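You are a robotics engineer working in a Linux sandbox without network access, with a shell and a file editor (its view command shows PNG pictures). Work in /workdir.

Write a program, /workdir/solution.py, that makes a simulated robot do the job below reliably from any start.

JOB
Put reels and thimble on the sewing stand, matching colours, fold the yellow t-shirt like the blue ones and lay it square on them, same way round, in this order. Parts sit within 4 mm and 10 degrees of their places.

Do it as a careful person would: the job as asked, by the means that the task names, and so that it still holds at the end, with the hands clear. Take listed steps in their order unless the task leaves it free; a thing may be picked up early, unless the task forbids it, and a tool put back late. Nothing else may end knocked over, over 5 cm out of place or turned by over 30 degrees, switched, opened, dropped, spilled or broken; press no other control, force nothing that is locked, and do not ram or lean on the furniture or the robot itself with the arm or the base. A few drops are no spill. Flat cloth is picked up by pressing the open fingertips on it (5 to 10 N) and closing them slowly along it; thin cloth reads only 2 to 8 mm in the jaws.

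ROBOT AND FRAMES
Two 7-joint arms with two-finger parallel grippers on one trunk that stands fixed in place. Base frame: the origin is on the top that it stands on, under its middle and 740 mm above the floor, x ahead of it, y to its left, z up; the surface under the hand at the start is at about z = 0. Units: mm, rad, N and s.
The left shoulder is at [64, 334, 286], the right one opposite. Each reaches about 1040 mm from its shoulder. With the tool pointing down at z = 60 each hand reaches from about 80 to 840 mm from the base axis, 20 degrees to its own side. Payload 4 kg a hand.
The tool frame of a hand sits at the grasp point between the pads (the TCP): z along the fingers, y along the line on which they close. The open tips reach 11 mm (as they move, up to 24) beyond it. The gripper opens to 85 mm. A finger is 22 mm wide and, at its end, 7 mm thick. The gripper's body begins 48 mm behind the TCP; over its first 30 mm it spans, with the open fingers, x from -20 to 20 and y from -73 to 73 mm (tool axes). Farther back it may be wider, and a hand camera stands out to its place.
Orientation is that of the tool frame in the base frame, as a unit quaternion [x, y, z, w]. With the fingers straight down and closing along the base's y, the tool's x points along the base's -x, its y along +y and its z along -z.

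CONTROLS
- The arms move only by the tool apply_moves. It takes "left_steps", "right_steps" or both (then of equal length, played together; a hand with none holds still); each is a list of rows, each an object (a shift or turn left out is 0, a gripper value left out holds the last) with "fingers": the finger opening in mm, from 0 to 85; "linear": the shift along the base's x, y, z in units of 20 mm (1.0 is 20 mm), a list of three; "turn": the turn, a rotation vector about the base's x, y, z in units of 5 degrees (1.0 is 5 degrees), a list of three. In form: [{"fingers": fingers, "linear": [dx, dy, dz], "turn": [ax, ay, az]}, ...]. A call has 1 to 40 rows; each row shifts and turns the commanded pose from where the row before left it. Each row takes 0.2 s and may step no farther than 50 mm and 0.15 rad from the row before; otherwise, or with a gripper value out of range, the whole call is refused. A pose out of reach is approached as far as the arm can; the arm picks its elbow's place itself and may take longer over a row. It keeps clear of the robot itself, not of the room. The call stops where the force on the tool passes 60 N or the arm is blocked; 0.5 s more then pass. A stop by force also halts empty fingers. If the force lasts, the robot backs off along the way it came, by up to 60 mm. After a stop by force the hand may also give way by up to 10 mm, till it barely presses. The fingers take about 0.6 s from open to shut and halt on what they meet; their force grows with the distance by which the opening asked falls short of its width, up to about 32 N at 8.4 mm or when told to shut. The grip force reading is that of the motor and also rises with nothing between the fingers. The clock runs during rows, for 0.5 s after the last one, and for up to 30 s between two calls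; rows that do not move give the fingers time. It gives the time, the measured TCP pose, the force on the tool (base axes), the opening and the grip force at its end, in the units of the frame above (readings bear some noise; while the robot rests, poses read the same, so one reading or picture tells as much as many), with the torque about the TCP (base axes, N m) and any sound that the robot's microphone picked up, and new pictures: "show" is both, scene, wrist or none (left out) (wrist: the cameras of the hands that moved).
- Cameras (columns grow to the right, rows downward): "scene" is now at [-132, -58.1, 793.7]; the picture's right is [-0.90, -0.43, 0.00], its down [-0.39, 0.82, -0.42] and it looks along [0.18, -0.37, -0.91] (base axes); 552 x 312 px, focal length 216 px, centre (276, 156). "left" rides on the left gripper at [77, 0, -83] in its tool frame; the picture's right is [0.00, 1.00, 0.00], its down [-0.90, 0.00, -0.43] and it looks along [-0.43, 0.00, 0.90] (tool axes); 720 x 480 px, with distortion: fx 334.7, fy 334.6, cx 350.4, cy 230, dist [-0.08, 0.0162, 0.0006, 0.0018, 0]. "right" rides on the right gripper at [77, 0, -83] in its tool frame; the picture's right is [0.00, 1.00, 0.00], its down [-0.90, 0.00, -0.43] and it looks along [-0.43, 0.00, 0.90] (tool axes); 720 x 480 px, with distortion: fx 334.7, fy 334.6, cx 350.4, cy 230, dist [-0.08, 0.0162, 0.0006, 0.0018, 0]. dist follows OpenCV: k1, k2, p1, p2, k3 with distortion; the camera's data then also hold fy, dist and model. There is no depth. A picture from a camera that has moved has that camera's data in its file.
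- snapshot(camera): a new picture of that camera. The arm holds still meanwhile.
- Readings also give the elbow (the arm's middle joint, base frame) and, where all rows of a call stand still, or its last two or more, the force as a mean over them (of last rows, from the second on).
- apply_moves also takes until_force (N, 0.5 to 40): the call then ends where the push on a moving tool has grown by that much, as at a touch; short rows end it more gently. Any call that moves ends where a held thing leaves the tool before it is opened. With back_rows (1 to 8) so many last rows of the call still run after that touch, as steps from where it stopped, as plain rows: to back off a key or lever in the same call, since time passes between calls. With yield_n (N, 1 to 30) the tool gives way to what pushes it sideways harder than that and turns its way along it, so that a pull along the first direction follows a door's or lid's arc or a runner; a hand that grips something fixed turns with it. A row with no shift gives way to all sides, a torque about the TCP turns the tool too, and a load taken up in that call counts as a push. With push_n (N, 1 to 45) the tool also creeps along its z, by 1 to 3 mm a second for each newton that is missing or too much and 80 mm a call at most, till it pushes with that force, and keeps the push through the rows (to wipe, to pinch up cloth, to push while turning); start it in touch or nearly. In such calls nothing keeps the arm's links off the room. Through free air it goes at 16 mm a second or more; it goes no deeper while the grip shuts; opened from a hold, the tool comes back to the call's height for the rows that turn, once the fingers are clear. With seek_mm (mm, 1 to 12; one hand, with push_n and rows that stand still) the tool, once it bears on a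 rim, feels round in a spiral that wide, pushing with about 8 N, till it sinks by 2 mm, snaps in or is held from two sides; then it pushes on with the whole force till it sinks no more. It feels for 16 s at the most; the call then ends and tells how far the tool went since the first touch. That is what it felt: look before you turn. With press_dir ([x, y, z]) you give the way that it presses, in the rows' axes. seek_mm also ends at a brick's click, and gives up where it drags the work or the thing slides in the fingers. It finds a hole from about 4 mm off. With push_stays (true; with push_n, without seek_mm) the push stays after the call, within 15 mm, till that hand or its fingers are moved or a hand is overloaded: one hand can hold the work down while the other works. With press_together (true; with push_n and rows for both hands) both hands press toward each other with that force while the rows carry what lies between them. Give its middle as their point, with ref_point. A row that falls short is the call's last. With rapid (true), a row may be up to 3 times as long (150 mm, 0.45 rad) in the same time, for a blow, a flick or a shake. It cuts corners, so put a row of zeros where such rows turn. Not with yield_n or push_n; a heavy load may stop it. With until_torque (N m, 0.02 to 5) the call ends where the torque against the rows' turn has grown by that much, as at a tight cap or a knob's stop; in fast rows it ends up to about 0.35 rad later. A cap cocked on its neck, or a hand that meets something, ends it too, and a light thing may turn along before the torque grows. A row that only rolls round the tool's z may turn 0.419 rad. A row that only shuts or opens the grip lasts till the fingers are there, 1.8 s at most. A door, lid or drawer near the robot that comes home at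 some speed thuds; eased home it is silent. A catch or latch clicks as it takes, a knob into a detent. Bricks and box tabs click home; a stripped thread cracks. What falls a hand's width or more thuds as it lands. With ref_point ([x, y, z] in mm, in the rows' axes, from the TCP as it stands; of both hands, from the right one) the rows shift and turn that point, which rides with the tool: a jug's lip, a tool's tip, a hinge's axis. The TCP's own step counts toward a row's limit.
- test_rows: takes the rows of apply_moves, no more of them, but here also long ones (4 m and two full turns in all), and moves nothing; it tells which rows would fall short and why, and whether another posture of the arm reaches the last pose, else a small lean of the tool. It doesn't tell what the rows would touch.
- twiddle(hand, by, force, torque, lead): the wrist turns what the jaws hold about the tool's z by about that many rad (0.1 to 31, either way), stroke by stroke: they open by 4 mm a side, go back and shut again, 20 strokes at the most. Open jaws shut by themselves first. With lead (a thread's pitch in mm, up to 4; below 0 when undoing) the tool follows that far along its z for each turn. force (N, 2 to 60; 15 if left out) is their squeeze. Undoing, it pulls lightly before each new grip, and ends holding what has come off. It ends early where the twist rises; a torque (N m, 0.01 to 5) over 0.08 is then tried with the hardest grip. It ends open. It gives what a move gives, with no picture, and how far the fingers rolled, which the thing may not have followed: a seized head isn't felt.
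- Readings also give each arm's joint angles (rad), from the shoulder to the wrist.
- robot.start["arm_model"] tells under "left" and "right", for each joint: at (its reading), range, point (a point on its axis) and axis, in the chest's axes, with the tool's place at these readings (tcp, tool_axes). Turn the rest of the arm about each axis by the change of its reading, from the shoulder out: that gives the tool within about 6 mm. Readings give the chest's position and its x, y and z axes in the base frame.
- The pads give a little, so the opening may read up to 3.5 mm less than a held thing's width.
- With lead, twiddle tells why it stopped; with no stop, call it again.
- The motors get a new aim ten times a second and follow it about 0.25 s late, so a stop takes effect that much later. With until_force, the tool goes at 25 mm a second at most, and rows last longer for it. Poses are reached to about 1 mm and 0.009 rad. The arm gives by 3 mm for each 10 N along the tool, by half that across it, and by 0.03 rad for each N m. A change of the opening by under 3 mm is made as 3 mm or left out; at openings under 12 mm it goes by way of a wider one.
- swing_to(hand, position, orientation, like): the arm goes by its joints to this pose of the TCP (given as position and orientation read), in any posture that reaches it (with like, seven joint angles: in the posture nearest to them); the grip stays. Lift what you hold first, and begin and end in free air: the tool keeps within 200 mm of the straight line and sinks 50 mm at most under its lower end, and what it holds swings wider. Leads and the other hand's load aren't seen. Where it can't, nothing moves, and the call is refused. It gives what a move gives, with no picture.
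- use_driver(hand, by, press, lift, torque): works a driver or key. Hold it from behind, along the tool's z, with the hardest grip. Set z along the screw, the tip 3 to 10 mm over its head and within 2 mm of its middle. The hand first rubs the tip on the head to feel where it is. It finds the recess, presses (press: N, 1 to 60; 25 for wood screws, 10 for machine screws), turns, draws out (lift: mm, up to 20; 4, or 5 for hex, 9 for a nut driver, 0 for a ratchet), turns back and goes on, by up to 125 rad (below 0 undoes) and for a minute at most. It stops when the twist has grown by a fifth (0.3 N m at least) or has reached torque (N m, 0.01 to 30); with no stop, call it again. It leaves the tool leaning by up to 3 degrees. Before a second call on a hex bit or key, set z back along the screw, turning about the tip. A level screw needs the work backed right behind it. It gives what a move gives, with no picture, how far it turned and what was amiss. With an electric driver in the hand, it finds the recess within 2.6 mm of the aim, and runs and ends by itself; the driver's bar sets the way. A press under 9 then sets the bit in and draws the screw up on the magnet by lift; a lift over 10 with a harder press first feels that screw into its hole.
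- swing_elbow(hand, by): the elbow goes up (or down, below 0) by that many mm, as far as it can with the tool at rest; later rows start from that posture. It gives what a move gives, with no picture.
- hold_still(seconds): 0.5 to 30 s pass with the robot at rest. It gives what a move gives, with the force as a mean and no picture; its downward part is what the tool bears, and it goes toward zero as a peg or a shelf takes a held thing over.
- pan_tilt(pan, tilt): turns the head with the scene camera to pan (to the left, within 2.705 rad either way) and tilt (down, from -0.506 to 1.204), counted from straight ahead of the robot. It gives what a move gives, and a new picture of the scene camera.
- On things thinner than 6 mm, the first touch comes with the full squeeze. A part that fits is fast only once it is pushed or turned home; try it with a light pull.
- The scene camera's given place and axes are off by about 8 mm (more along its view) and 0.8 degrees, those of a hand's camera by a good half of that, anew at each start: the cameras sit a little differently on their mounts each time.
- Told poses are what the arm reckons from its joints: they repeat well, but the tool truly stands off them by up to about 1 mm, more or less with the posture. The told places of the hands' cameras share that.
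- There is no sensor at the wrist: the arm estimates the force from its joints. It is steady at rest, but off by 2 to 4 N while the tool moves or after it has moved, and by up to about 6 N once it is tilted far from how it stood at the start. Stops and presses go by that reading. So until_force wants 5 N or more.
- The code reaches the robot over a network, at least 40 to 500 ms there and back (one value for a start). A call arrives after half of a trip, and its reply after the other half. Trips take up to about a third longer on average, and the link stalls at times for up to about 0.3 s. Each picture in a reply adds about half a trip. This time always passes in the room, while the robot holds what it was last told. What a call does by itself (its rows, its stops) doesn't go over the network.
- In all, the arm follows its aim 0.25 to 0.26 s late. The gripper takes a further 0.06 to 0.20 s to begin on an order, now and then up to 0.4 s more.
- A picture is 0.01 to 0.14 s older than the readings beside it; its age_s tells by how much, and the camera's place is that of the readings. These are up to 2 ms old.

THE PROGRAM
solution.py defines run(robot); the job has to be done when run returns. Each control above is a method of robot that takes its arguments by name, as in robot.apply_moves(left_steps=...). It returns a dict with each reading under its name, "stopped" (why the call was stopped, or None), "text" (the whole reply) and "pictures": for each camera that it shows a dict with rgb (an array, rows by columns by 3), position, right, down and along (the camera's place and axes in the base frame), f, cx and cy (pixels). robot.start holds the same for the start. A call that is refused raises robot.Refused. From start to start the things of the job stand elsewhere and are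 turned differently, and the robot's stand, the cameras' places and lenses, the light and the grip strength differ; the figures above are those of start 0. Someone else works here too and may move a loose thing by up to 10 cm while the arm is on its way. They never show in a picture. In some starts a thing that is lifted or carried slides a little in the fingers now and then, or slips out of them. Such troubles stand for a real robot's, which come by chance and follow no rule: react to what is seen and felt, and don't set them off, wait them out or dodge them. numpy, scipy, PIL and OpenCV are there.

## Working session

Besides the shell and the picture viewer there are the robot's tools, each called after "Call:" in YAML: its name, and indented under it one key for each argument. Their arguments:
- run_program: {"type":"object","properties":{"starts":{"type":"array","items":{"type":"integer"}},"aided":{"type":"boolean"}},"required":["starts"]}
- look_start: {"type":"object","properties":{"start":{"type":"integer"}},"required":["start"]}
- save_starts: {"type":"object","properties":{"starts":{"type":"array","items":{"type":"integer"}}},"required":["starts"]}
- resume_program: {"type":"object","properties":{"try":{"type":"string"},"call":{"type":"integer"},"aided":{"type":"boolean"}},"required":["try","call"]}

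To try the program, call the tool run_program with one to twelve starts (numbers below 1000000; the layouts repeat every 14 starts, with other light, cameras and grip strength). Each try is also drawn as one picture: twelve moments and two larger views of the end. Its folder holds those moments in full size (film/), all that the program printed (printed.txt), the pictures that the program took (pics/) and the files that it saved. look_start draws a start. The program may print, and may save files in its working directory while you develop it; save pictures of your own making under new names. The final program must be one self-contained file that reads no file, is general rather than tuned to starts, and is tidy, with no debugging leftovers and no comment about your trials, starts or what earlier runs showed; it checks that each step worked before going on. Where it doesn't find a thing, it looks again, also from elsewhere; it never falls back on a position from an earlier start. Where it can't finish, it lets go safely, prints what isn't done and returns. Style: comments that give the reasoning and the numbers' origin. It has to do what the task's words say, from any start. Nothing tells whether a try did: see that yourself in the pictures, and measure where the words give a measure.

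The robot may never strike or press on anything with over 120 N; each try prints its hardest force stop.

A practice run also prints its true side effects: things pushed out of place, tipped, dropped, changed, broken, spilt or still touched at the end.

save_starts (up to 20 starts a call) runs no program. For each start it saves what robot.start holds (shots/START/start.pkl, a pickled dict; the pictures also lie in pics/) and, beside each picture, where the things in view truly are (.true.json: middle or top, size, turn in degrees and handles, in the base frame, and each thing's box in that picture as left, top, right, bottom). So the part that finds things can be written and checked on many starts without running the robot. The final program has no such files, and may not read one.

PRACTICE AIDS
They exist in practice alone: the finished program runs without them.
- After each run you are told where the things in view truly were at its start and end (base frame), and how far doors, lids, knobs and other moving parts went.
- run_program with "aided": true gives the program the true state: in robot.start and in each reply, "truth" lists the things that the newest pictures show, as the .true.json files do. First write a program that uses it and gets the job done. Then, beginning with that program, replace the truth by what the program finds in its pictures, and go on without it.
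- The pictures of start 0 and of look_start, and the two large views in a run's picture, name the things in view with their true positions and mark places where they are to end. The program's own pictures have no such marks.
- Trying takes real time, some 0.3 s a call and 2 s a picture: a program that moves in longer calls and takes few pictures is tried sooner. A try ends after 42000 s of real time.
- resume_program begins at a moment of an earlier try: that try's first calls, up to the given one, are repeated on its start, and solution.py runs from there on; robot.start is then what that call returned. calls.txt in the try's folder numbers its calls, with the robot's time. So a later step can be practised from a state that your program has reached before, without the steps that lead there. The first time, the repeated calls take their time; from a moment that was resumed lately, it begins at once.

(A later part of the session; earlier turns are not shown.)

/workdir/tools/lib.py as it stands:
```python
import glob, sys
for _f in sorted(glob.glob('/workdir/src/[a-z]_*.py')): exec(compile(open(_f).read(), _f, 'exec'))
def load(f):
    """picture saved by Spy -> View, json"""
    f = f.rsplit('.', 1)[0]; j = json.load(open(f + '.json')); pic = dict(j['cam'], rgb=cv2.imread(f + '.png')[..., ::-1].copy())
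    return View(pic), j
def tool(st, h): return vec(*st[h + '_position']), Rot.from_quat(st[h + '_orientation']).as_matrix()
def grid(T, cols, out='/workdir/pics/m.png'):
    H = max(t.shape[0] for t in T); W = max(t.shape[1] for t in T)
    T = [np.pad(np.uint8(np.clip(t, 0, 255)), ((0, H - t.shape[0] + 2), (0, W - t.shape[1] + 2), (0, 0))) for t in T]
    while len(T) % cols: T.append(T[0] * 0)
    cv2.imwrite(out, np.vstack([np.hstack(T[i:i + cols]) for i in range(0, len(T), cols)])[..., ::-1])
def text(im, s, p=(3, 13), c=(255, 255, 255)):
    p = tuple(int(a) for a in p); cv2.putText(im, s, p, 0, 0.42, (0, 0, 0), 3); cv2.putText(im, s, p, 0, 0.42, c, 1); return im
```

```bash
cd /workdir && cat src/f_parts.py
```

```text
# ---------------------------------------------------------------- reels and thimble

LEANS = (0, -0.2, 0.2, -0.35, 0.4, 0.55, 0.7)   # close to its own foot an arm can only come in leaning
# A quarter turn that starts at this lean keeps both camera and wrist 30 mm over the top.
TIPPING_LEAN = -0.6
CARRY = POST_TOP + 22               # height of a carried part's foot; it may slide 20 mm in the fingers


def grip_reach(height, lean):
    """How far beyond the TCP a part's middle sits when the 22 mm wide fingertips stay 2.5 mm over its foot."""
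    return finger_reach(25) - (height / 2 - 2.5 - 11 * np.sin(abs(lean))) / np.cos(lean)


def best_yaw(body, hand, centre, lean, reach, fingers):
    """The cost of the easiest way round to hold a round part at a place, and that grip."""
    keys = [Key(centre, leaning(yaw, lean), fingers, EXACT, reach) for yaw in YAWS]
    return cheapest((grip_cost(body, hand, key), key) for key in keys)


def held_pose(view, R, part):
    """Where a part sits in the fingers, which let it slide and swing only in their own plane."""
    def poses(trials):
        return (part.centre + trials[:, :1] * R[:, 0] + trials[:, 1:2] * R[:, 2],
                Rot.from_rotvec(trials[:, 2:] * R[:, 1]).apply(part.axis))

    def score(trials):
        doubt = 0.012 if part.name == "thimble" else 0.002  # the gleam on brass has edges of its own
        return (edge_strength(view, part_edges(view, part.name, *poses(trials), 0.9), True)
                - doubt * np.minimum(norm(trials * (1, 1, 30)), 12))

    trials = combinations(np.arange(-8, 8.1, 0.7), np.arange(-4, 18.1, 0.7), np.arange(-0.36, 0.37, 0.06))
    best = climb(score, trials[score(trials).argmax()], (1, 1, 0.07))[0]
    return Part(part.name, *(a[0] for a in poses(best[None])))


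class Sewing:
    """Puts each reel on the pin of its colour, then the thimble on the post."""

    def __init__(self, scene, views):
        self.scene, self.body, self.table = scene, scene.body, scene.table
        self.stand = find_stand(views, self.table)
        self.glimpsed = [p.centre for p in upright_parts(views, self.table)]
        self.parts, self.lost = {}, {}
        self.hand = self.origin = self.width = None

    # ---- knowing where things are

    def name_parts(self):
        """The survey shows the reels from above and to 1 cm; their threads need a closer look from aside."""
        def off_stand(point):
            return norm(at(point - self.stand.middle)) > STAND_RADIUS + 8

        while self.glimpsed:
            spot = self.glimpsed.pop()
            if off_stand(spot) and all(norm(p.centre - spot) > 18 for p in self.parts.values()):
                found = upright_parts([self.scene.look_at(spot, 0.5, 290)], self.table, spot)
                self.parts.update((p.name, p) for p in found if p.name != "reel" and off_stand(p.centre))

    def note_room(self, wanted=None):
        things = [(*p.centre[:2], size(p.name)[0] / 2, size(p.name)[1]) for p in self.parts.values() if p.name != wanted]
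        things += [(*seat[:2], REEL_RADIUS, DECK + REEL_HEIGHT) for seat in self.stand.seats.values()]
        things += [(*self.stand.middle[:2], r, z) for r, z in ((STAND_RADIUS, DECK), (THIMBLE_RADIUS, POST_TOP + 5))]
        self.body.room.things["sewing"] = things

    def goal(self, name):
        """The middle of a part in its place; the thimble hangs on the post 6 mm under the post's top."""
        if name == "thimble":
            return at(self.stand.middle, POST_TOP - 6)
        return self.stand.seats[name] + REEL_HEIGHT / 2 * UP

    def missing(self, variant):
        """Finds the stand anew and gives the parts that are not in their places on it."""
        self.stand = self.stand or find_stand(self.scene.survey(variant), self.table)
        if self.stand:
            view = self.scene.look_at(self.stand.middle, 0.22, 260)
            self.stand = find_stand([view], self.table, self.stand.middle) or stand_again(view, self.stand)
        if not self.stand:
            raise Trouble("the stand is not to be seen")
        self.note_room()
        names = []
        for name in (*THREADS, "thimble"):
            part = part_again(view, Part(name, self.goal(name), UP))
            top, kind = (ring(6, 9), YELLOW) if name == "thimble" else (ring(9, REEL_HEIGHT / 2), WOOD | BROWN)
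            if not part or norm(part.centre - self.goal(name)) > 4 or share([view], part.centre + top, kind) < 0.7:
                names.append(name)
        return names

    def search(self, name, variant):
        """Finds a part anew in whatever pose it lies: about where it was lost, else anywhere on the top."""
        def spots():
            if name in self.lost:
                yield self.lost.pop(name)
            yield from peaks(*likely_poses(self.scene.survey(variant), self.table, self.stand, name), 0.12, 150)[:3]

        for spot in spots():
            for _ in range(2):  # far off the middle of the pictures the pose is too rough
                views = [self.scene.look_at(at(spot, 15), 0.5, 280)]
                views.append(self.scene.look_at(at(spot, 15), 0.5, 280, bearing(views[0].eye - spot[:3]) + vec(2, -2)))
                part = stray_part(views, self.table, self.stand, name, spot)
                if not part or norm(part.centre[:2] - spot[:2]) < 90:
                    break
                spot = part.centre
            if part:
                return self.way_round(part) if name == "thimble" else part
        raise Trouble(f"the {name} part is not to be seen")

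    def way_round(self, thimble):
        """Points the thimble's axis to its dome: the other end shows its dark inside."""
        def light(end):
            spot = thimble.centre + THIMBLE_HEIGHT / 2 * end
            view = self.scene.look_at(spot, 0.2, 200) if end[2] > 0.7 else self.scene.look_at(spot, 0.75, 220, [bearing(end)])
            disc = spot + np.vstack([ring(2), ring(5)]) @ facing(view, spot, end)
            return np.median(sample(view.colour, view.project(disc))[:, 2])

        # From above, the dome is at least as bright as the top, and the inside half as bright at most.
        other = np.log(0.7) if thimble.axis[2] > 0.7 else light(-thimble.axis)
        return thimble._replace(axis=thimble.axis * np.sign(light(thimble.axis) - other))

    # ---- handling

    def holding(self):
        return abs(self.body.opening(self.hand) + 2 - self.width) < 4  # the pads give by about 2 mm

    def pick(self, part, take):
        """Takes a part up after a last look from just above; gives it as it sits in the tool frame."""
        body, hand = self.body, self.hand
        view = self.scene.look_from(hand, take._replace(p=take.p + 70 * UP), take._replace(p=take.p + 45 * UP))
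        seen = part_again(view, part)
        if not seen or (part.name in THREADS and thread_colour(view, seen) not in (None, part.name)):
            raise Trouble(f"the {part.name} part is not where it was")
        way = seen.centre - body.position(hand, take.reach)
        body.shift({hand: at(way)})
        body.shift({hand: way[2] * UP}, step=5, until_force=10)
        self.width, R = extent(part, take.R[:, 1]), body.axes(hand)
        if norm(body.position(hand, take.reach) - seen.centre) > 5:
            raise Trouble("the fingers met something on their way down")
        body.grip([hand], self.width - 10)
        if not self.holding():
            raise Trouble(f"the {part.name} part is not in the fingers")
        held = Part(part.name, (seen.centre - body.position(hand)) @ R * (1, 0, 1), part.axis @ R)
        self.origin = Key(body.position(hand), R, take.fingers, EXACT)
        body.shift({hand: (CARRY + extent(part, UP) / 2 - seen.centre[2]) * UP}, step=30)
        return held

    def set_down(self, put):
        body, hand = self.body, self.hand
        over = put._replace(fingers=None)
        body.travel(hand, over._replace(p=put.p + CARRY * UP), over._replace(p=put.p + 22 * UP))
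        body.shift({hand: (put.p - body.position(hand, put.reach))[2] * UP}, step=4, until_force=7)
        self.let_go(put.fingers)

    def let_go(self, opening):
        body, hand = self.body, self.hand
        body.grip([hand], *np.minimum((body.opening(hand) + 5, opening), 85))
        self.origin = None
        body.shift({hand: max(140 - body.position(hand)[2], 1) * UP}, step=25)

    def tip(self, part):
        """Turns a fallen part toward upright by a quarter; from a cramped place it is only moved into the open."""
        body, plans = self.body, []
        for hand in HANDS:
            for quarter, yaw in enumerate(bearing(part.axis) + YAWS[::4]):
                turns = part.axis[2] < -0.7 or quarter == 0 or (quarter == 2 and part.name in THREADS)
                for lean in LEANS + (TIPPING_LEAN,) * int(turns):
                    R = leaning(yaw, lean)
                    take = Key(part.centre, R, extent(part, R[:, 1]) + 14, EXACT, grip_reach(extent(part, UP), lean))
                    plans.append((grip_cost(body, hand, take) + (lean != TIPPING_LEAN) * (1 + abs(lean)), hand, lean, quarter, take))
        _, self.hand, lean, quarter, take = cheapest(plans)
        spot = self.scene.open_spot(self.hand, part.centre)
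        if lean == TIPPING_LEAN:
            height = sum(size(part.name)) - extent(part, UP)
            take = take._replace(reach=max(take.reach, grip_reach(height, lean + np.pi / 2)))
            put = best_yaw(body, self.hand, at(spot, height / 2), lean + np.pi / 2, take.reach, take.fingers)[1]
        else:
            put = best_yaw(body, self.hand, at(spot, extent(part, UP) / 2), TIPPING_LEAN, take.reach, take.fingers)[1]
            put = put._replace(R=leaning(bearing(put.R[:, 0]) + quarter * np.pi / 2, lean))
        body.make_way(self.hand, [take, put])
        self.pick(part, take)
        self.set_down(put)

    def seat(self, part):
        """Takes an upright part to its place."""
        body, (width, height), plans = self.body, size(part.name), []
        for lean in LEANS:
            for hand in sorted(HANDS, key=lambda h: norm(body.arm[h].shoulder - self.stand.middle)):
                if not plans or cheapest(plans)[0] > 0.25 + 3 * lean ** 2:
                    cost, take = best_yaw(body, hand, part.centre, lean, grip_reach(height, lean), width + 22)
                    more, put = best_yaw(body, hand, self.goal(part.name), lean, take.reach, width + 12)
                    plans.append((cost + more + 3 * lean ** 2, hand, take, put))
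        _, self.hand, take, put = cheapest(plans)
        body.make_way(self.hand, [take, put])
        held = self.pick(part, take)
        body.travel(self.hand, put._replace(p=at(put.p, CARRY + height / 2), fingers=None))
        for _ in range(4):
            held, home = self.insert(held)
            if home:
                return self.let_go(put.fingers)
            body.shift({self.hand: 15 * UP})
        raise Trouble(f"the {part.name} part does not go onto its place")

    def insert(self, held):
        """One go from just over the place.  Part and stand are measured in one picture, so its errors cancel."""
        body, hand, name = self.body, self.hand, held.name
        view, tcp, R = self.scene.eyes.look(hand), body.position(hand), body.axes(hand)
        (width, height), top = size(name), POST_TOP if name == "thimble" else PIN_TOP
        part = held_pose(view, R, Part(name, tcp + R @ held.centre, R @ held.axis))
        held = Part(name, (part.centre - tcp) @ R, part.axis @ R)
        if not self.holding() or (name in THREADS and thread_colour(view, part) not in (None, name)):
            raise Trouble(f"the fingers do not hold the {name} part")
        view.cover(part.centre + np.vstack([ring(width / 2 + 1, z) for z in (-height / 2, height)]))
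        stand = stand_again(view, self.stand)
        if not stand:
            raise Trouble("the stand is not where it was")
        self.stand, depth = stand, top + height / 2 - self.goal(name)[2]

        def way():
            return self.goal(name) - body.position(hand) - body.axes(hand) @ held.centre

        R = Rot.from_rotvec(np.cross(part.axis, UP)).as_matrix() @ R
        body.move({hand: Key(self.goal(name) + (depth + 5) * UP - R @ held.centre, R, None, EXACT)}, step=15)
        body.shift({hand: at(way())})
        body.shift({hand: (way()[2] - 1) * UP}, step=4, until_force=7)
        log('   DOWN', way())
        if -way()[2] > depth / 2 and self.holding():
            body.play({hand: [{}] * 2}, push_n=9, seek_mm=4, press_dir=[0, 0, -1])
            log('   SEEK', way())
        return held, -way()[2] < depth / 2  # from half way on it can only slide home

    def fetch(self, name, variant):
        """One step for a part: onto the stand if it is upright, else toward upright.  Tells whether it is on."""
        self.note_room(name)
        part = self.parts.pop(name, None) or self.search(name, variant)
        if part.axis[2] > 0.7 and norm(part.centre - self.goal(name)) < 4:
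            return True
        try:
            (self.seat if part.axis[2] > 0.7 else self.tip)(part)
        except Trouble:
            if self.origin and self.holding():
                self.body.unjam()
                self.set_down(self.origin)
            else:
                self.let_go(self.body.opening(self.hand) + 5)
            raise
        finally:
            self.lost[name] = self.body.position(self.hand)
        return part.axis[2] > 0.7

    def run(self, doubt=False):
        """Gives the parts that are not in their places at the end.  In doubt, it first looks which are."""
        names, doubt, checked = [*THREADS, "thimble"], doubt or not self.stand, False
        tries = dict.fromkeys(names, 0)
        for step in range(24):
            try:
                self.body.unjam()
                if doubt:
                    names, doubt, checked = self.missing(step), False, True
                self.name_parts()
                name = next((name for name in names if tries[name] < 7), None)
                if not name and checked:
                    break
                doubt, checked = not name, False
                if name:
                    tries[name] += 1
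                    if self.fetch(name, tries[name]):
                        names.remove(name)
            except Trouble as trouble:
                log('   TROUBLE', trouble)
                doubt = True
        return names
```

```bash
cd /workdir && cat tools/ortho.py tools/st.sh && ls runs | sed 's/_start.*//' | sort | uniq -c && nproc && uptime
```

```text
"""ortho.py run tags [starts] : rows = tries, columns = stages, top-down views"""
exec(open('/workdir/tools/lib.py').read())
class Rb:
    def __init__(s, st): s.start = dict(st, arm_model=ARM_MODEL); s.start['chest position'] = [0, 0, 285.7]
def replay(d):
    """all pictures of a try as corrected views"""
    out = []; eyes = None
    for f in sorted(glob.glob(d + '/v*.png')):
        j = json.load(open(f[:-4] + '.json')); _, cam, tag = os.path.basename(f)[:-4].split('_', 2)
        if eyes is None:
            eyes = Eyes.__new__(Eyes); eyes.body = Body(Rb(j['st'])); eyes.lights = {h: [] for h in HANDS}; eyes.leaflet = np.zeros((0, 3)); eyes.fix = {h: np.zeros(6) for h in HANDS}
        out.append((f, cam, tag, j, eyes))
    return out
def getview(rec):
    f, cam, tag, j, eyes = rec; eyes.body.state.update(j['st'])
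    if 'fix' in j and cam in HANDS and not os.environ.get('REFIX'): eyes.fix[cam] = vec(*j['fix'][cam]); eyes.lights[cam] = [0] * 9
    return eyes.view(cam, dict(j['cam'], rgb=cv2.imread(f)[..., ::-1].copy()))
def groups(d, tags=None):
    G = []
    for r in replay(d):
        if r[1] == 'scene' or (tags and r[2] not in tags): continue
        if G and G[-1][-1][2] == r[2] and r[3]['call'] - G[-1][-1][3]['call'] <= 3: G[-1].append(r)
        else: G.append([r])
    return G
def picture(views, mid, half, cell, z=4):
    W = []
    for v in views:
        w = copy(v); w.colour = v.rgb * (130 / np.median(v.rgb[np.abs(v.colour).max(2) < .1], 0)).astype(np.float32); W.append(w)
    p = Plan(W, mid, half, cell, z); return p, np.uint8(np.clip(p.colour, 0, 255)).copy()
def zoom(v, c, parts=(), half=60, k=2, label=''):
    uv = np.int32(np.clip(v.project(c), half, vec(720, 480) - half)); im = np.uint8(np.clip((v.rgb / np.percentile(v.rgb, 90)) ** .8 * 170, 0, 255))[uv[1] - half:uv[1] + half, uv[0] - half:uv[0] + half]
    im = cv2.resize(im, None, fx=k, fy=k, interpolation=cv2.INTER_CUBIC)
    for p in parts:
        for q in ((v.project(part_edges(v, p.name, p.centre[None], p.axis[None])).reshape(-1, 2) - uv + half + .5) * k).astype(int):
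            if (q >= 0).all() and (q < len(im)).all(): im[q[1], q[0]] = (0, 255, 255)
    return text(im, label)
if __name__ == '__main__':
    run, tags = sys.argv[1], sys.argv[2].split(','); cell = float(os.environ.get('CELL', 2.2)); rows = []
    ds = [f'/workdir/runs/{run}_start{s}' for s in sys.argv[3:]] or sorted(glob.glob(f'/workdir/runs/{run}_start*'), key=lambda d: int(d.split('start')[1]))
    for d in ds:
        row = []
        for g in groups(d, tags):
            t = g[-1][3]['truth'].get('yellow t-shirt'); V = [getview(r) for r in g]
            p = Plan(V, np.mean([v.ground(vec(350, 200)) for v in V], 0), 450, 6); m = p.patch(p.kinds == YELLOW); mid = (p.points[m].min(0) + p.points[m].max(0)) / 2 if m.any() else p.points.mean((0, 1))
            p, im = picture(V, mid, vec(*eval(os.environ.get('HALF', '250,270'))), cell, 50 if g[0][2] == 'end' else 4)
            im = im[::-1].copy()
            if t and not os.environ.get('PLAIN'):
                for k, c in zip('0123N', t['own_corners'] + [t['neck']]):
                    u = p.cells(vec(*c)); text(im, k, (u[0] - 4, len(im) - u[1] + 4), (255, 120, 255))
            row.append(text(im, f"{d.split('start')[1]} {g[0][2]} #{g[0][3]['call']}"))
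        rows.append(row)
    if os.environ.get('COLS'): grid(sum(rows, []), int(os.environ['COLS']))
    else:
        n = max(map(len, rows)); grid(sum([r + [r[0] * 0] * (n - len(r)) for r in rows if r], []), n)
#!/bin/bash
r=$1; shift
for s in "$@"; do echo == $s; grep -E "STAGE|LENGTH|CUFFS|HEM|HALVED|TROUBLE|COLLAR|CHOSEN|NEAT|PUSH" /workdir/runs/${r}_start$s/log.txt | sed -E 's/\{.lean.*//; s/^ +//; s/  +/ /g; s/\.[0-9]( |\])/\1/g; s/(COLLAR[^;]*);.*/\1/; s/(HALVED[^[]*)\[.*/\1/' | cut -c1-110 | tr '\n' '|' | sed 's/|STAGE /\n/g'; echo; done
      1 003
      1 004
      4 005
      8 006
      4 007
      6 008
     12 009
     12 010
     12 011
      8 012
     12 013
      8 014
     12 015
      1 016
      1 017
     12 018
     12 019
     12 020
     12 021
     12 022
2
 04:04:32 up  7:44,  0 users,  load average: 0.07, 0.10, 0.13
```

```bash
cd /workdir && COLS=7 CELL=2.3 HALF=260,290 python3 tools/ortho.py 022 spread,flatten,halve,after 14 17 29 37 2>&1 | tail -5
```

```text
(no output)
```

View /workdir/pics/m.png

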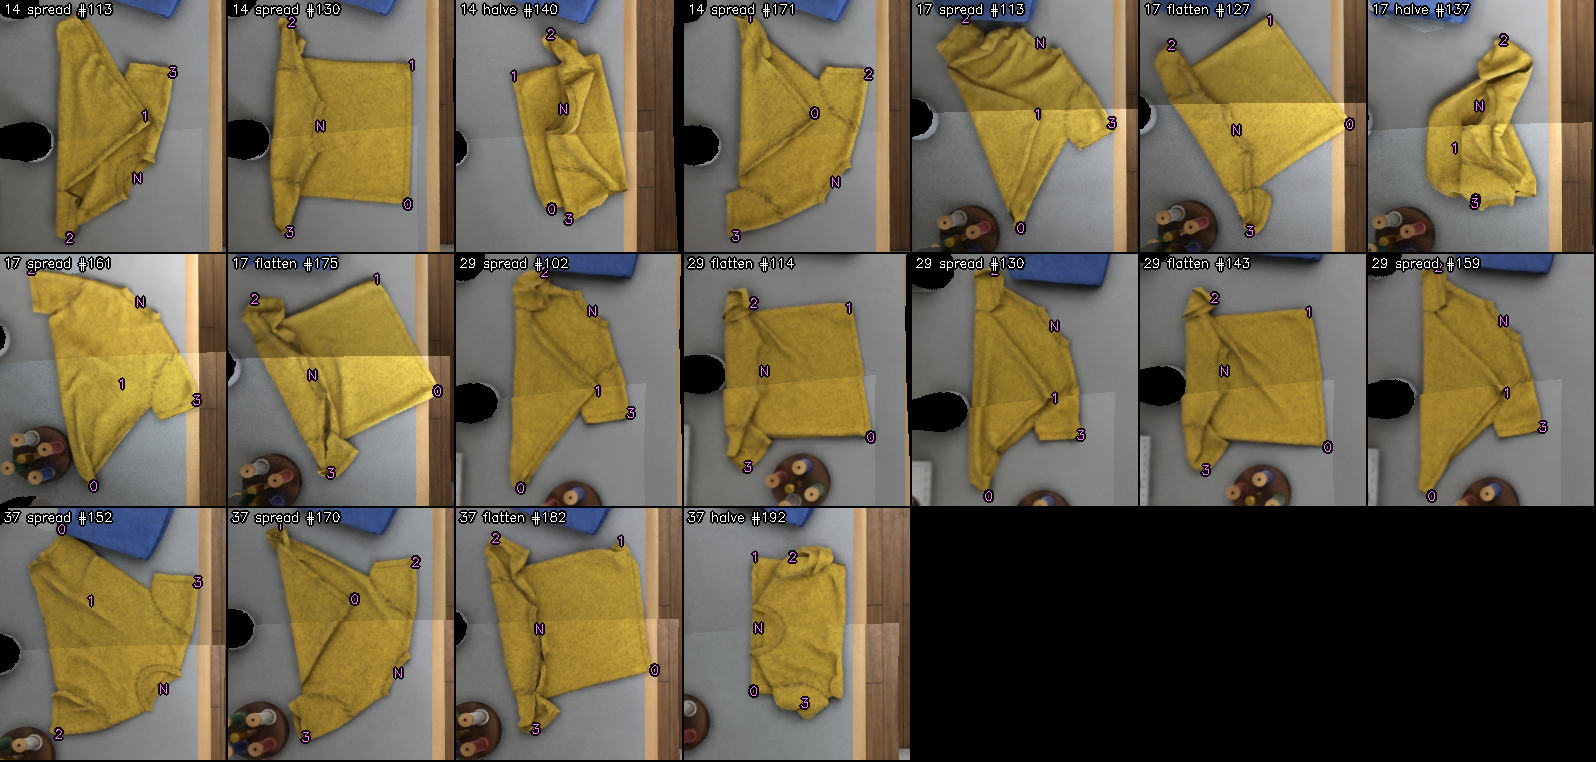

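```bash
cd /workdir && bash tools/st.sh 022 14 17 29 37 18 21 50 44 174 25
```

```text
== 14
TROUBLE the red part is not where it was
grab 321 
spread 1090 |LENGTH 515|COLLAR [ 298 -413 231] 1.72 0.040|HALVED 230 0.766 2 |HEM [ 350 -320 78. ] 0.31 88588.0
flatten 2012 |CUFFS 1 {'left': [204, -59], 'right': [-197, -68]}
spread 2112 |LENGTH 509|COLLAR [ 116 -467. 94] 0.68 0.004|HEM [ 429 -316 87] 0.88 108420.0
halve 3013 |CHOSEN 8 [-1 -1] [ 432 -272 0]|COLLAR [ 245 -333 106] 0.66 0.003|HEM [ 443 -275 102. ] 0.55 73088.0
spread 3794 |LENGTH 320|LENGTH 471|LENGTH 541|COLLAR [ 365 -415 232] 1.88 0.002
flatten 4633 |CUFFS -1 {'left': [-196, -70], 'right': [184, -77]}|CHOSEN 1 -0.68|
== 17
STAGE grab 413 
spread 1418 |LENGTH 499|COLLAR [ 348 -155 331] 1.79 0.001
flatten 2319 |CUFFS -1 {'left': [-178, -75], 'right': [202, -73]}|CHOSEN 0 1.08|LENGTH 463|COLLAR [ 300 -539 117] 0.57 0.015|HEM [ 470 -225 126] 0.81 107648.0
halve 3075 |CHOSEN 5 [-1 -1] [ 481 -351 0. ]|COLLAR [ 324 -511 159. ] 0.67 0.004|HEM [ 437 -337 111] 0.26 65324.0
spread 3808 |LENGTH 445|LENGTH 557|COLLAR [ 414 -251 321] 1.55 -0.001
flatten 4438 |CUFFS -1 {'left': [-196, -75], 'right': [201, -69]}|CHOSEN 0 0.91|LENGTH 432|COLLAR [ 147 -258 112] 0.66 -0.001|HEM [ 503 -252 118. ] 0.67 111336.0
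halve 4730 |CHOSEN 5 [-1 -1] [ 481 -351 0. ]|
== 29
STAGE grab 229 
spread 1876 |LENGTH 496|COLLAR [ 316 -114 311] 1.61 0.002
flatten 2812 |CUFFS -1 {'left': [-152, -66], 'right': [194, -72]}|CHOSEN 0 0.7|LENGTH 415|COLLAR [ 106 -245. 92] 0.64 -0.010|HEM [ 417 -310 97] 0.66 101492.0
spread 3566 |LENGTH 555|COLLAR [ 300 -134. 305] 1.49 0.005
flatten 4008 |CUFFS -1 {'left': [-194, -66], 'right': [193, -77]}|CHOSEN 0 0.59|LENGTH 436|COLLAR [ 93 -373 103] 0.64 0.002|HEM [ 412 -304 95] 0.68 100424.0
spread 4427 |LENGTH 534|COLLAR [ 306 -152 310] 1.84 0.003
flatten 4793 |CUFFS -1 {'left': [-199, -59], 'right': [197, -70]}|CHOSEN 0 0.67|
== 37
TROUBLE stopped in row 7 (right hand): the held thing left the tool; the commanded pose is now the measured on
grab 360 
spread 1211 |LENGTH 425|LENGTH 420|LENGTH 476|COLLAR [ 430 -413 231. ] 1.67 0.047|HALVED 350 0.856 46 |HEM [ 495 -314 83] 0.34 117828.0
flatten 3198 |CUFFS 1 {'left': [185, -85], 'right': [-198, -69]}
spread 3271 |LENGTH 502|COLLAR [ 428 -435 239] 1.68 0.007
flatten 3973 |CUFFS -1 {'left': [-199, -71], 'right': [194, -77]}|CHOSEN 0 -0.55|LENGTH 433|COLLAR [ 162 -207 100] 0.68 0.010|HEM [ 506 -279 102. ] 0.58 111824.0
halve 4251 |CHOSEN 4 [-1 -1] [ 482 -351 0. ]|COLLAR [ 493 -309 275] 0.67 -0.002|HEM [ 492 -353 87. ] 0.41 72780.0
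spread 4634 |
== 18
TROUBLE the stand is not where it was
grab 324 
spread 1449 |LENGTH 423|LENGTH 453|LENGTH 471|COLLAR [ 140 -219. 25] 0.71 -0.004|HEM [ 382. -354 77] 0.24 73164.0
spread 3410 |LENGTH 525|COLLAR [ 381 -258 315] 0.63 -0.001|HEM [ 371 -414 63] 0.28 68368.0
spread 4042 |LENGTH 481|LENGTH 491|
== 21
TROUBLE the blue part is not where it was
grab 305 
spread 1444 |LENGTH 414|LENGTH 399|LENGTH 477|COLLAR [106 318 81] 0.58 0.015|HEM [252 159 56] 0.27 80264.0
spread 3824 |LENGTH 484|LENGTH 484|LENGTH 487|COLLAR [ 79 236 80] 0.64 0.002|HEM [243 446 139] 0.36 77164.0|
== 50
TROUBLE the white part is not where it was|TROUBLE stopped in row 10 (right hand): the held thing left the tool; the commanded pose is now the measured o
grab 470 
spread 1703 |TROUBLE the right elbow went up on the far side of its shoulder
grab 2881 
spread 3807 |LENGTH 463|LENGTH 498|COLLAR [ 326 -345 261] 0.71 -0.008|HEM [ 267 -446 34] 0 82004.0
spread 4407 |LENGTH 558|
== 44
STAGE grab 241 
spread 1089 |LENGTH 499|COLLAR [ 354 -433 236] 1.30 0.011|HALVED 204 1.115 10 |HEM [ 401 -333 81] 0.34 79428.0
flatten 2067 |CUFFS 1 {'left': [146, -44], 'right': [-200, -68]}
spread 2164 |LENGTH 512|COLLAR [ 405 -366 244] 1.40 0.044|HALVED 259 0.812 11 |HEM [ 439 -263 93] 0.32 92032.0
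flatten 3193 |CUFFS 1 {'left': [198, -68], 'right': [-194, -68]}
spread 3267 |LENGTH 502|COLLAR [ 119 -325. 104. ] 0.81 0.038|HALVED 387 -0.062 2 |HEM [ 501 -262. 100] 0.87 130308.0
halve 3980 |CHOSEN 4 [-1 -1] [ 474 -269 0]|COLLAR [ 280 -304 100] 0.91 0.044|HALVED 210 0.066 4 
finish 4253 |CHOSEN 2 [ 1 -1] [ 371. -199 -1] [277 150 -1]|NEAT {'edges': 0.81, 'size': 0.72, 'sticking out': 0.91, 'corners': -0.27, 'collar': 0.36}
push 4765 |
== 174
STAGE grab 281 
spread 1060 |LENGTH 557|COLLAR [ 355 -159. 311] 1.90 -0.001
flatten 1929 |CUFFS -1 {'left': [-205, -59], 'right': [195, -70]}|CHOSEN 0 0.7|LENGTH 461|COLLAR [ 103. -174 104] 0.68 0.010|HEM [ 438 -220 108] 0.73 108092.0
halve 2717 |CHOSEN 9 [-1 -1] [ 443 -201 0]|COLLAR [ 257 -276 116] 1.04 0.027|HALVED 210 0.008 2 
finish 3299 |CHOSEN 4 [ 1 -1] [ 399 -295 2. ] [218 29 1. ]|NEAT {'edges': 0.45, 'size': 0.33, 'sticking out': 0.53, 'corners': -0.07, 'collar': 0.5}
push 3905 |
== 25
TROUBLE stopped in row 3 (right hand): the held thing left the tool; the commanded pose is now the measured on
grab 340 
spread 1213 |LENGTH 557|COLLAR [ 263 -507 232] 1.75 0.039|HALVED 194 0.796 4 |HEM [ 326 -410 83. ] 0 75660.0
flatten 2081 |CUFFS 1 {'left': [157, -7], 'right': [-201, -67]}
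spread 2161 |LENGTH 488|COLLAR [ 112 -434 96] 0.71 0.001|HEM [ 426 -294 88] 0.89 106120.0
halve 3169 |CHOSEN 26 [-1 -1] [ 357 -347 0. ]|COLLAR [ 157 -341 87] 1.21 0.046|HALVED 211 0.022 3 
finish 3707 |CHOSEN 6 [ 1 -1] [ 278 -265 -1] [217 175 -1]|NEAT {'edges': 0.44, 'size': 0.37, 'sticking out': 0.8, 'corners': -0.3, 'collar': 0.4}
push 4326 |
```

```bash
cd /workdir && ls -la exp old tools pics | head -120; ls runs/009_start* -d; ls notes* 2>/dev/null
```

```text
exp:
total 96
drwxr-xr-x  2 agent agent 4096 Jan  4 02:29 .
drwxr-xr-x 11 agent agent 4096 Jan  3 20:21 ..
-rw-r--r--  1 agent agent 2486 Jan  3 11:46 c1.py
-rw-r--r--  1 agent agent 3344 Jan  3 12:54 c2.py
-rw-r--r--  1 agent agent 1711 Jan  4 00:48 c3.py
-rw-r--r--  1 agent agent 1863 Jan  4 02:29 c4.py
-rw-r--r--  1 agent agent 1121 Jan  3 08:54 common.py
-rw-r--r--  1 agent agent  604 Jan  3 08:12 e1.py
-rw-r--r--  1 agent agent  787 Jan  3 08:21 e2.py
-rw-r--r--  1 agent agent 1734 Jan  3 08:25 e3.py
-rw-r--r--  1 agent agent 1739 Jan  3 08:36 e4.py
-rw-r--r--  1 agent agent 2281 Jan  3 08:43 e5.py
-rw-r--r--  1 agent agent 2379 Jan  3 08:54 e6.py
-rw-r--r--  1 agent agent 8980 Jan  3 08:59 e7.py
-rw-r--r--  1 agent agent 9537 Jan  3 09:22 e8.py
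-rw-r--r--  1 agent agent 8132 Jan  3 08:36 olddev.py
-rw-r--r--  1 agent agent 3344 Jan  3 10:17 r1.py
-rw-r--r--  1 agent agent 1600 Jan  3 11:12 r2.py
-rw-r--r--  1 agent agent  595 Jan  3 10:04 s1.py

old:
total 36
drwxr-xr-x  9 agent agent 4096 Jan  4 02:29 .
drwxr-xr-x 11 agent agent 4096 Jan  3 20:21 ..
drwxr-xr-x  2 agent agent 4096 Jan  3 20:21 src_015
drwxr-xr-x  2 agent agent 4096 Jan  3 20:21 src_018
drwxr-xr-x  2 agent agent 4096 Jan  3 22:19 src_019
drwxr-xr-x  2 agent agent 4096 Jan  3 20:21 src_019pre
drwxr-xr-x  2 agent agent 4096 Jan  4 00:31 src_020
drwxr-xr-x  2 agent agent 4096 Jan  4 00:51 src_021
drwxr-xr-x  2 agent agent 4096 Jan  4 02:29 src_022

pics:
total 8828
drwxr-xr-x  2 agent agent    4096 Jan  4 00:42 .
drwxr-xr-x 11 agent agent    4096 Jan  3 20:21 ..
-rw-r--r--  1 agent agent 3827974 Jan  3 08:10 all_scene.png
-rw-r--r--  1 agent agent 1573866 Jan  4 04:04 m.png
-rw-r--r--  1 agent agent  168561 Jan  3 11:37 m1.png
-rw-r--r--  1 agent agent   20676 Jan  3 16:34 m2.png
-rw-r--r--  1 agent agent 1501716 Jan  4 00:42 m_aside020.png
-rw-r--r--  1 agent agent 1923039 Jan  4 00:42 m_end020.png

tools:
total 192
drwxr-xr-x  2 agent agent  4096 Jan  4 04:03 .
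drwxr-xr-x 11 agent agent  4096 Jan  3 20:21 ..
-rw-r--r--  1 agent agent  1197 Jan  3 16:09 cmatch.py
-rw-r--r--  1 agent agent  1074 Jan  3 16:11 collars.py
-rw-r--r--  1 agent agent   954 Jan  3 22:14 crop.py
-rw-r--r--  1 agent agent  1062 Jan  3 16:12 cset.py
-rw-r--r--  1 agent agent   248 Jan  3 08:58 dry.py
-rw-r--r--  1 agent agent  4661 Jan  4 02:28 dryc.py
-rw-r--r--  1 agent agent  1108 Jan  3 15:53 ends.py
-rw-r--r--  1 agent agent  4410 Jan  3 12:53 fake.py
-rw-r--r--  1 agent agent  1111 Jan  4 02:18 hems.py
-rw-r--r--  1 agent agent   982 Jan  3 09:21 lib.py
-rw-r--r--  1 agent agent  2719 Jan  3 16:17 mfix.py
-rwxr-xr-x  1 agent agent   166 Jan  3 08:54 mk.sh
-rwxr-xr-x  1 agent agent  1013 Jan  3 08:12 mont.py
-rw-r--r--  1 agent agent  3526 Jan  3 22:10 ortho.py
-rw-r--r--  1 agent agent   928 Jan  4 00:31 pcache.py
-rw-r--r--  1 agent agent   929 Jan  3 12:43 peek.py
-rw-r--r--  1 agent agent   690 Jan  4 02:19 pinches.py
-rw-r--r--  1 agent agent   660 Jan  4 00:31 plib.py
-rw-r--r--  1 agent agent  2254 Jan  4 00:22 ptest.py
-rw-r--r--  1 agent agent   461 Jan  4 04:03 speed.py
-rwxr-xr-x  1 agent agent   340 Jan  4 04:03 st.sh
-rw-r--r--  1 agent agent   661 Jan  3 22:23 sub.py
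-rw-r--r--  1 agent agent   833 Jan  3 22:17 trails.py
-rw-r--r--  1 agent agent   827 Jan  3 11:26 wdraw.py
-rw-r--r--  1 agent agent  1162 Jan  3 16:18 world.py
-rw-r--r--  1 agent agent 76440 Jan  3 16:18 worlds.pkl
runs/009_start104
runs/009_start118
runs/009_start132
runs/009_start146
runs/009_start160
runs/009_start20
runs/009_start34
runs/009_start48
runs/009_start6
runs/009_start62
runs/009_start76
runs/009_start90
```

```bash
cd /workdir && sed -n 1,200p exp/e8.py | cut -c1-220; grep -n "def halve" -A22 old/src_015/*shirt*.py | cut -c1-200
```

```text
def sideways(h, tilt=0):
    t = np.radians(tilt)
    return tool_axes(vec(0, -SIDE[h] * np.cos(t), -np.sin(t)), vec(0, SIDE[h] * np.sin(t), -np.cos(t)))
def C(p, R=None, f=None, firm=(1, 1, 1)): return Key(np.array(p, float), R, f, firm, BITE)
def seq(*L): return {k: [l[k] for l in L] for k in L[0]}
FLAT = (25, 1, 3)
def corners(b, fake=None):
    if FAKE: return np.array(fake, float)
    t = SPY.shirt(); return np.array(t['own_corners'] + [t['neck']])
def pinch(b, spots, w=30):
    b.move({h: [C(at(p, 110), R, w, FLAT), C(at(p, 30), R, w, FLAT)] for h, (p, R) in spots.items()})
    low = {h: b.position(h, 23)[2] - 11 * abs(b.axes(h)[2, 0]) for h in spots}
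    b.shift({h: -(low[h] + 0.5) * UP for h in spots}, step=10)
    b.grip(spots, 0)
    return all(b.opening(h) > 0.6 for h in spots)
def look(b, c, tag, half=150, z=330):
    b.move({h: Key(at(c, z) + SIDE[h] * half * Y, tool_axes(-UP, b.axes(h)[:, 0]), 85) for h in HANDS})
    SPY.tag = tag
    for h in HANDS: b.call('snapshot', camera=h)
    SPY.tag = ''
def release(b, hands, w=25):
    b.grip(hands, w)
    b.shift({k: vec(0, 0, 70) for k in hands}, step=25)
def laid(L, h, mu=0.7):
    k = L + mu * h; Lt = k - np.sqrt(k * k - L * L + h * h)
    return Lt + mu * Lt * np.arccosh(1 + h / (mu * Lt))
def arc(p, q, R, rise, z=14):
    return [C(at(p + (q - p) * (1 - np.cos(a)) / 2, 6 + (z - 6) * a / np.pi + rise * np.sin(a)), R, None, (2, 1, 3)) for a in np.linspace(0, np.pi, 7)[1:]]
def choose(b, options): return min(options, key=b.effort)
def flips(hands): return [dict(zip(hands, s)) for s in (((1, 1), (1, -1), (-1, 1), (-1, -1)) if len(hands) == 2 else ((1,), (-1,)))]
def run(robot):
    global FAKE
    FAKE = 'Fake' in str(type(robot))
    b = Body(Spy(robot))
    if FAKE: robot.room = b.room
    n = int(os.environ.get('V', 0)) if FAKE else int(os.getcwd().split('start')[-1]) // 14
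    for nm in ('sewing stand',):
        if nm in SPY.truth: b.room.things[nm] = [(*SPY.truth[nm]['centre'][:2], 70, 70)]
    t = SPY.truth['leaflet']; u = toward(np.radians(t['yaw']))
    b.room.things['leaflet'] = [(*(vec(*t['centre']) + s * u)[:2], r, z) for s in (-170, -85, 0, 85, 170) for r, z in ((45, 270), (90, 100))]
    pile = SPY.truth['folded blue t-shirt']
    c = np.array(SPY.shirt()['centre'])
    h = HANDS[n % 2]; o = OTHER[h]
    eyes = Eyes(b) if not FAKE else None
    b.call('pan_tilt', pan=-0.45, tilt=0.85)
    yc = -290; xc = 340; D = tool_axes(-UP, X); mid = vec(xc, yc, 0)
    b.move({o: C(at(mid, 300) + SIDE[o] * 300 * Y, D), h: C(at(c, 250), D, 45, FLAT)})
    if n % 3 == 2:
        tip = np.array(SPY.truth['yellow t-shirt']['corners'][3]); u = unit(at(tip - c)); v = np.cross(UP, u)
        if not pinch(b, {h: (tip - 8 * u, tool_axes(-UP, v * np.sign(v[0])))}): return
    else:
        b.move({h: C(at(c, 45), D, 45, FLAT)}, step=25)
        b.shift({h: -40 * UP}, step=5, until_force=6)
        b.grip([h], 0)
    if b.opening(h) < .6: return
    for k in range(2):
        s = SIDE[h] * Y; far = 330 if k == 0 and n % 3 != 2 else 500
        b.move({h: [C(at(mid - 60 * s, far - 150), D), C(at(mid - 200 * s, far + 30), D), C(at(mid + 40 * s, far - 110), D), C(at(mid + 270 * s, 170), D)],
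                o: [C(at(mid - 400 * s, 330), D, 85), C(at(mid - 450 * s, 330), D, 85), C(at(mid - 300 * s, 280), D, 85), C(at(mid - 120 * s, 200), D, 85)]})
        SPY.tag = 'trail'
        if FAKE: end = mid - 130 * s
        else:
            plan = Plan([eyes.look(o)], mid, 400); P = plan.points[plan.patch(yellow(plan.colour))]
            r = norm((P - b.position(h))[:, :2]) * ((P - b.position(h)) @ s < 0); end = P[r > r.max() - 8].mean(0); log('   END', end); SPY.shirt()
        u = unit(at(b.position(h) - end)); v = np.cross(UP, u)
        if not pinch(b, {o: (end + 5 * u, tool_axes(-UP, v * np.sign(v[0])))}): return
        if k == 0:
            b.grip([h], 60); h, o = o, h
    d = norm(b.position(h, 23) - b.position(o, 23)); log('   LENGTH', d)
    def both(x, z, tilt): return {k: C([x, yc + SIDE[k] * d / 2, z], tool_axes(sideways(k, tilt)[:, 2], X), None, (1, 1, 3)) for k in HANDS}
    b.move(both(400, 430, 65))
    SPY.tag = 'diag'; b.call('snapshot', camera='scene'); SPY.shirt()
    b.shift({k: SIDE[k] * (560 - d) / 2 * Y for k in HANDS}, step=4, until_force=6)
    d = norm(b.position(h, BITE) - b.position(o, BITE)) - 15; log('   LENGTH', d + 15)
    b.call('snapshot', camera='scene'); SPY.shirt()
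    if min(b.opening(k) for k in HANDS) < .5: return
    b.move(seq(both(580, 360, 65), both(450, 220, 70), both(175, 25, 80)), step=35)
    release(b, HANDS, 40)
    look(b, vec(350, yc, 0), 'diag')
    s = SIDE[o]
    K = corners(b, [(175, yc + s * 260, 0), (370, yc, 0), (175, yc - s * 260, 0), (490, yc + s * 110, 0), (300, yc, 0)])
    i = max((0, 1), key=lambda i: min(norm(K[i] - K[3 - i]), 320) + 0.5 * max(K[i, 0], K[3 - i, 0])); j = 3 - i
    if not 250 < norm(K[i] - K[j]) < 400: return
    hem = 'left' if K[i, 1] > K[j, 1] else 'right'; slv = OTHER[hem]
    u = unit(at(K[j] - K[i])); v = np.cross(UP, u); v *= np.sign(v @ (K[4] - K[i]))
    P = {hem: at(K[i]) + 12 * u + 8 * v, slv: at(K[j]) + 10 * v}
    e = SIDE[slv] * Y; xf = 190.; y0 = -285 * Y - 215 * e
    S = min(flips(HANDS), key=lambda S: b.effort({k: [C(at(P[k], 8), tool_axes(-UP, S[k] * u), None, FLAT), C(y0 + 338 * e * (k == slv) + vec(170, 0, 150), tool_axes(-UP, S[k] * e))] for k in HANDS}))
    if not pinch(b, {k: (P[k], tool_axes(-UP, S[k] * u)) for k in HANDS}): return
    b.move({k: C(at(b.position(k), 260)) for k in HANDS})
    def two(xh, zh, xs, zs, tilt=90):
        R = {k: tool_axes(sideways(k, tilt)[:, 2] + X * (90 - tilt) / 60, S[k] * e) for k in HANDS}
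        return {hem: C(y0 + 12 * e + vec(xh, 0, zh), R[hem], None, (1, 1, 3)), slv: C(y0 + 322 * e + vec(xs, 0, zs), R[slv], None, (1, 1, 3))}
    b.move(two(430, 470, 430, 555, 60))
    b.call('hold_still', seconds=0.5)
    SPY.tag = 'side'; b.call('snapshot', camera='scene'); SPY.shirt()
    way = [two(xf + 440, 425, xf + 440, 510, 60), two(xf + 265, 245, xf + 240, 330, 75)]
    if n // 2 == 2:
        b.move(seq(*way, two(215, 14, 130, 14)), step=35)
        release(b, HANDS); look(b, vec(370, -285, 0), 'flat'); SPY.shirt()
        look(b, vec(370, -285, 0), 'flat', 150, 180)
        return
    b.move(seq(*way, two(xf + 252 - laid(307, 115), 115, xf + 340 - laid(480, 190), 190)), step=35)
    b.call('snapshot', camera='scene'); SPY.shirt()
    b.move(seq(two(xf, 55, xf, 135), two(xf + 30, 38, xf + 80, 85), two(xf + 48, 18, xf + 135, 18)), step=25)
    release(b, HANDS)
    look(b, vec(350, -285, 0), 'flap1')
    F = np.zeros((5, 3)); F[1 - i] = y0 + (xf + 252) * X; F[3 - (1 - i)] = y0 + 340 * e + (xf + 340) * X; F[4] = y0 + 420 * e + (xf + 95) * X; F[i] = y0 + (xf + 60) * X
    K = corners(b, F)
    A, B, N = K[1 - i], K[2 + i], K[4]
    if not 280 < norm(A - B) < 390 or min(A[2], B[2]) < -15: return
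    u = turn(UP, -SIDE[slv] * np.arcsin(157 / norm(at(N - A)))) @ unit(at(N - A)); v = np.cross(u, UP) * SIDE[slv]
    log('   AXIS', u * 100, v * 100, 'tip', (B - A) @ u, (B - A) @ v, 'neck', (N - A) @ u)
    mid = at(A) - 157 * v; L = (N - A) @ u + 10
    P = {hem: at(A) + 12 * u - 8 * v, slv: at(B) - 10 * v}
    DD = {k: (P[k] - mid) @ v - 97 for k in HANDS}
    R = {k: w[0].R for k, w in choose(b, [{k: [C(at(p, 8), tool_axes(-UP, S[k] * u), None, FLAT) for p in (P[k], P[k] - 2 * DD[k] * v)] for k in HANDS} for S in flips(HANDS)]).items()}
    if not pinch(b, {k: (P[k], R[k]) for k in HANDS}): return
    b.move({k: arc(P[k], P[k] - 2 * DD[k] * v, R[k], 0.7 * DD[k], 20) for k in HANDS}, step=30)
    release(b, HANDS)
    look(b, vec(330, -285, 0), 'flap2'); SPY.shirt()
    if n // 2 in (0, 3, 5) and slv == 'left':
        P = {'left': mid + (L - 28) * u + 80 * v, 'right': mid + (L - 28) * u - 80 * v}; R = {'left': tool_axes(-UP, v), 'right': tool_axes(-UP, v)}
        b.move({k: C(at(P[k], 250) + SIDE[k] * 60 * (X + Y), R[k]) for k in P})
    else:
        P = {'right': mid + (L - 30) * u}; R = {'right': tool_axes(-UP, v)}
        b.move({'left': C([400, 200, 300], sideways('left', 90))})
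    if not pinch(b, {k: (P[k], R[k]) for k in P}, 40): return
    b.move({k: arc(P[k], P[k] - (L - 40) * u, R[k], 140, 28) for k in P}, step=35)
    release(b, list(P), 30)
    look(b, vec(330, -285, 0), 'half'); SPY.shirt()
    g = 'left'
    b.move({'right': C([380, -620, 300], sideways('right', 90))})
    w = toward(np.radians(pile['yaw'] + 90)); pc = at(pile['centre'])
    if n // 6 == 0: p, a, q, z = mid + (L / 2 - 22) * u, u, pc - 100 * w, -w      # by the fold edge
    else: p, a, q, z = mid + 30 * u, -u, pc + 85 * w, w                         # by the collar end
    s = min((1, -1), key=lambda s: sum(b.posture(g, C(pp, tool_axes(-UP, s * np.cross(UP, aa))))[0][6] ** 2 for pp, aa in ((p, a), (q, z))))
    R1, R2 = (tool_axes(-UP, s * np.cross(UP, aa)) for aa in (a, z))
    b.move({g: [C(at(p, 150), R1, 65, FLAT), C(at(p, 50), R1, 65, FLAT)]})
    b.shift({g: -50 * UP}, step=5, until_force=7)
    b.grip([g], 0)
    b.move({g: [C(at(p - 60 * a, 160), R1), C(at(p - 150 * a, 300), R1)]}, step=30)
    SPY.tag = 'carry'; b.call('snapshot', camera='scene')
    b.move({g: C(at(q - 215 * z, 290), R2)}, step=30)
    b.call('snapshot', camera='scene')
    b.move({g: [C(at(q - 215 * z, 240), R2), C(at(q - 120 * z, 190), R2), C(at(q - 40 * z, 120), R2), C(at(q, 62), R2)]}, step=25)
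    release(b, [g], 60)
    b.move({g: Key(at(pc, 250), R2, 85)}); SPY.tag = 'end'; b.call('snapshot', camera=g); SPY.shirt()
115:    def halve(self, pose, face, reaches, hem):
116-        """Hangs the shirt from its shoulders and lays it down hem first, then back over the hem, front up."""
117-        spots = placed([on_shoulder(x, 8) for x in reaches], pose)
118-        half, options = norm(spots[0] - spots[1]) / 2, []
119-        y = on_shoulder(half, 8)[1]
120-        hang, loose = SHIRT_LENGTH + y, half - PRM['slack']
121-        fold = (hem - SHIRT_LENGTH + 6) / 2
122-        path = [(hem + 40, hang + 30, loose, 0), (hem - 40, hang - 28, loose, 0), (hem - 184, hang - 103, loose, 0), (fold - 3, y - fold + 12, loose, 0),
123-                ((fold + y) / 2, 0.75 * (y - fold), loose, PRM['lean'] / 2), (y, 20, half - 2, PRM['lean'])]
124-        shape = [(fold, 165, 0), (-120, 220, 10), (-35, 160, 0), (10, 100, 0)]
125-        for take in (line_through(*spots), line_through(*spots[::-1])):
126-            way = face * np.sign(toward(take.angle) @ toward(pose[2] + np.pi / 2))
127-            options += [(cost, take, laid_out(path, site)) for cost, site in self.pair.sites(path, shape, (way,))]
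128-        self.fold(pose, options, np.pi / 2, 30)
129-
130-    def finish(self, pose, length):
131-        """Lifts the halved shirt along the line of one side fold and lays it on the pile, both sides under."""
132-        options, top = [], on_shoulder(FOLD_HALF, 14)[1]
133-        middle = placed((0, (top - length + 14) / 2 + (length - FOLD_LENGTH) / 2, 0), self.pile)
134-        half = (top + length - 14) / 2
135-        path = np.array([(70, 370, half - 5, 0), (-35, 250, half - 5, 0), (-92, 188, half - 5, 0), (-40, 140, half - 5, 0),
136-                         (40, PRM['low'], half - 3, PRM['lean2'] * 0.7), (FOLD_HALF, 20, half, PRM['lean2'])]) + (0, PILE_HEIGHT, 0, 0)
137-        for side, order in combinations((1, -1), (1, -1)):
```

```bash
cd /workdir && for r in 018 019 020 021; do for d in runs/${r}_start*; do echo $d $(ls $d | grep -E "^v.*left.*png" | sed -E 's/v[0-9]+_left_//; s/.png//' | grep -E "spread|flatten|halve|end|after" | uniq | tr '\n' ' '); done; done
```

```text
runs/018_start12 after
runs/018_start13
runs/018_start16 end
runs/018_start2
runs/018_start20 end
runs/018_start23 after
runs/018_start26
runs/018_start27
runs/018_start3
runs/018_start6
runs/018_start8 after
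runs/018_start9
runs/019_start0 spread flatten halve flatten halve flatten halve flatten halve flatten
runs/019_start1 spread halve spread flatten after spread flatten spread
runs/019_start10 after spread after spread
runs/019_start11 spread after
runs/019_start2 spread flatten halve spread flatten halve flatten halve flatten halve
runs/019_start3 spread flatten after spread after spread after
runs/019_start4 spread flatten halve spread flatten halve
runs/019_start5 spread flatten after spread flatten halve flatten after spread
runs/019_start6 spread halve after spread flatten halve after
runs/019_start7 after spread
runs/019_start8 spread flatten halve flatten halve flatten halve flatten halve
runs/019_start9 spread after spread
runs/020_start0 spread flatten halve end
runs/020_start1 spread flatten halve end
runs/020_start12 spread after halve spread flatten halve end
runs/020_start13 spread flatten halve
runs/020_start15 spread halve end
runs/020_start16 spread flatten halve after spread
runs/020_start2 spread flatten halve flatten halve end
runs/020_start26 spread flatten halve end
runs/020_start3 spread halve
runs/020_start6 spread halve end
runs/020_start8 after spread halve after spread flatten halve end
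runs/020_start9 after spread halve
runs/021_start14 spread halve end after spread halve
runs/021_start17 spread halve spread halve spread
runs/021_start174 spread halve spread halve spread halve spread halve
runs/021_start18 spread halve spread halve spread
runs/021_start19
runs/021_start21 spread halve spread halve
runs/021_start25 spread halve after spread halve spread halve
runs/021_start29 spread halve spread halve spread
runs/021_start37 spread halve spread halve spread
runs/021_start40 spread halve spread
runs/021_start44 spread halve spread halve spread halve
runs/021_start50 after spread halve spread halve spread
```

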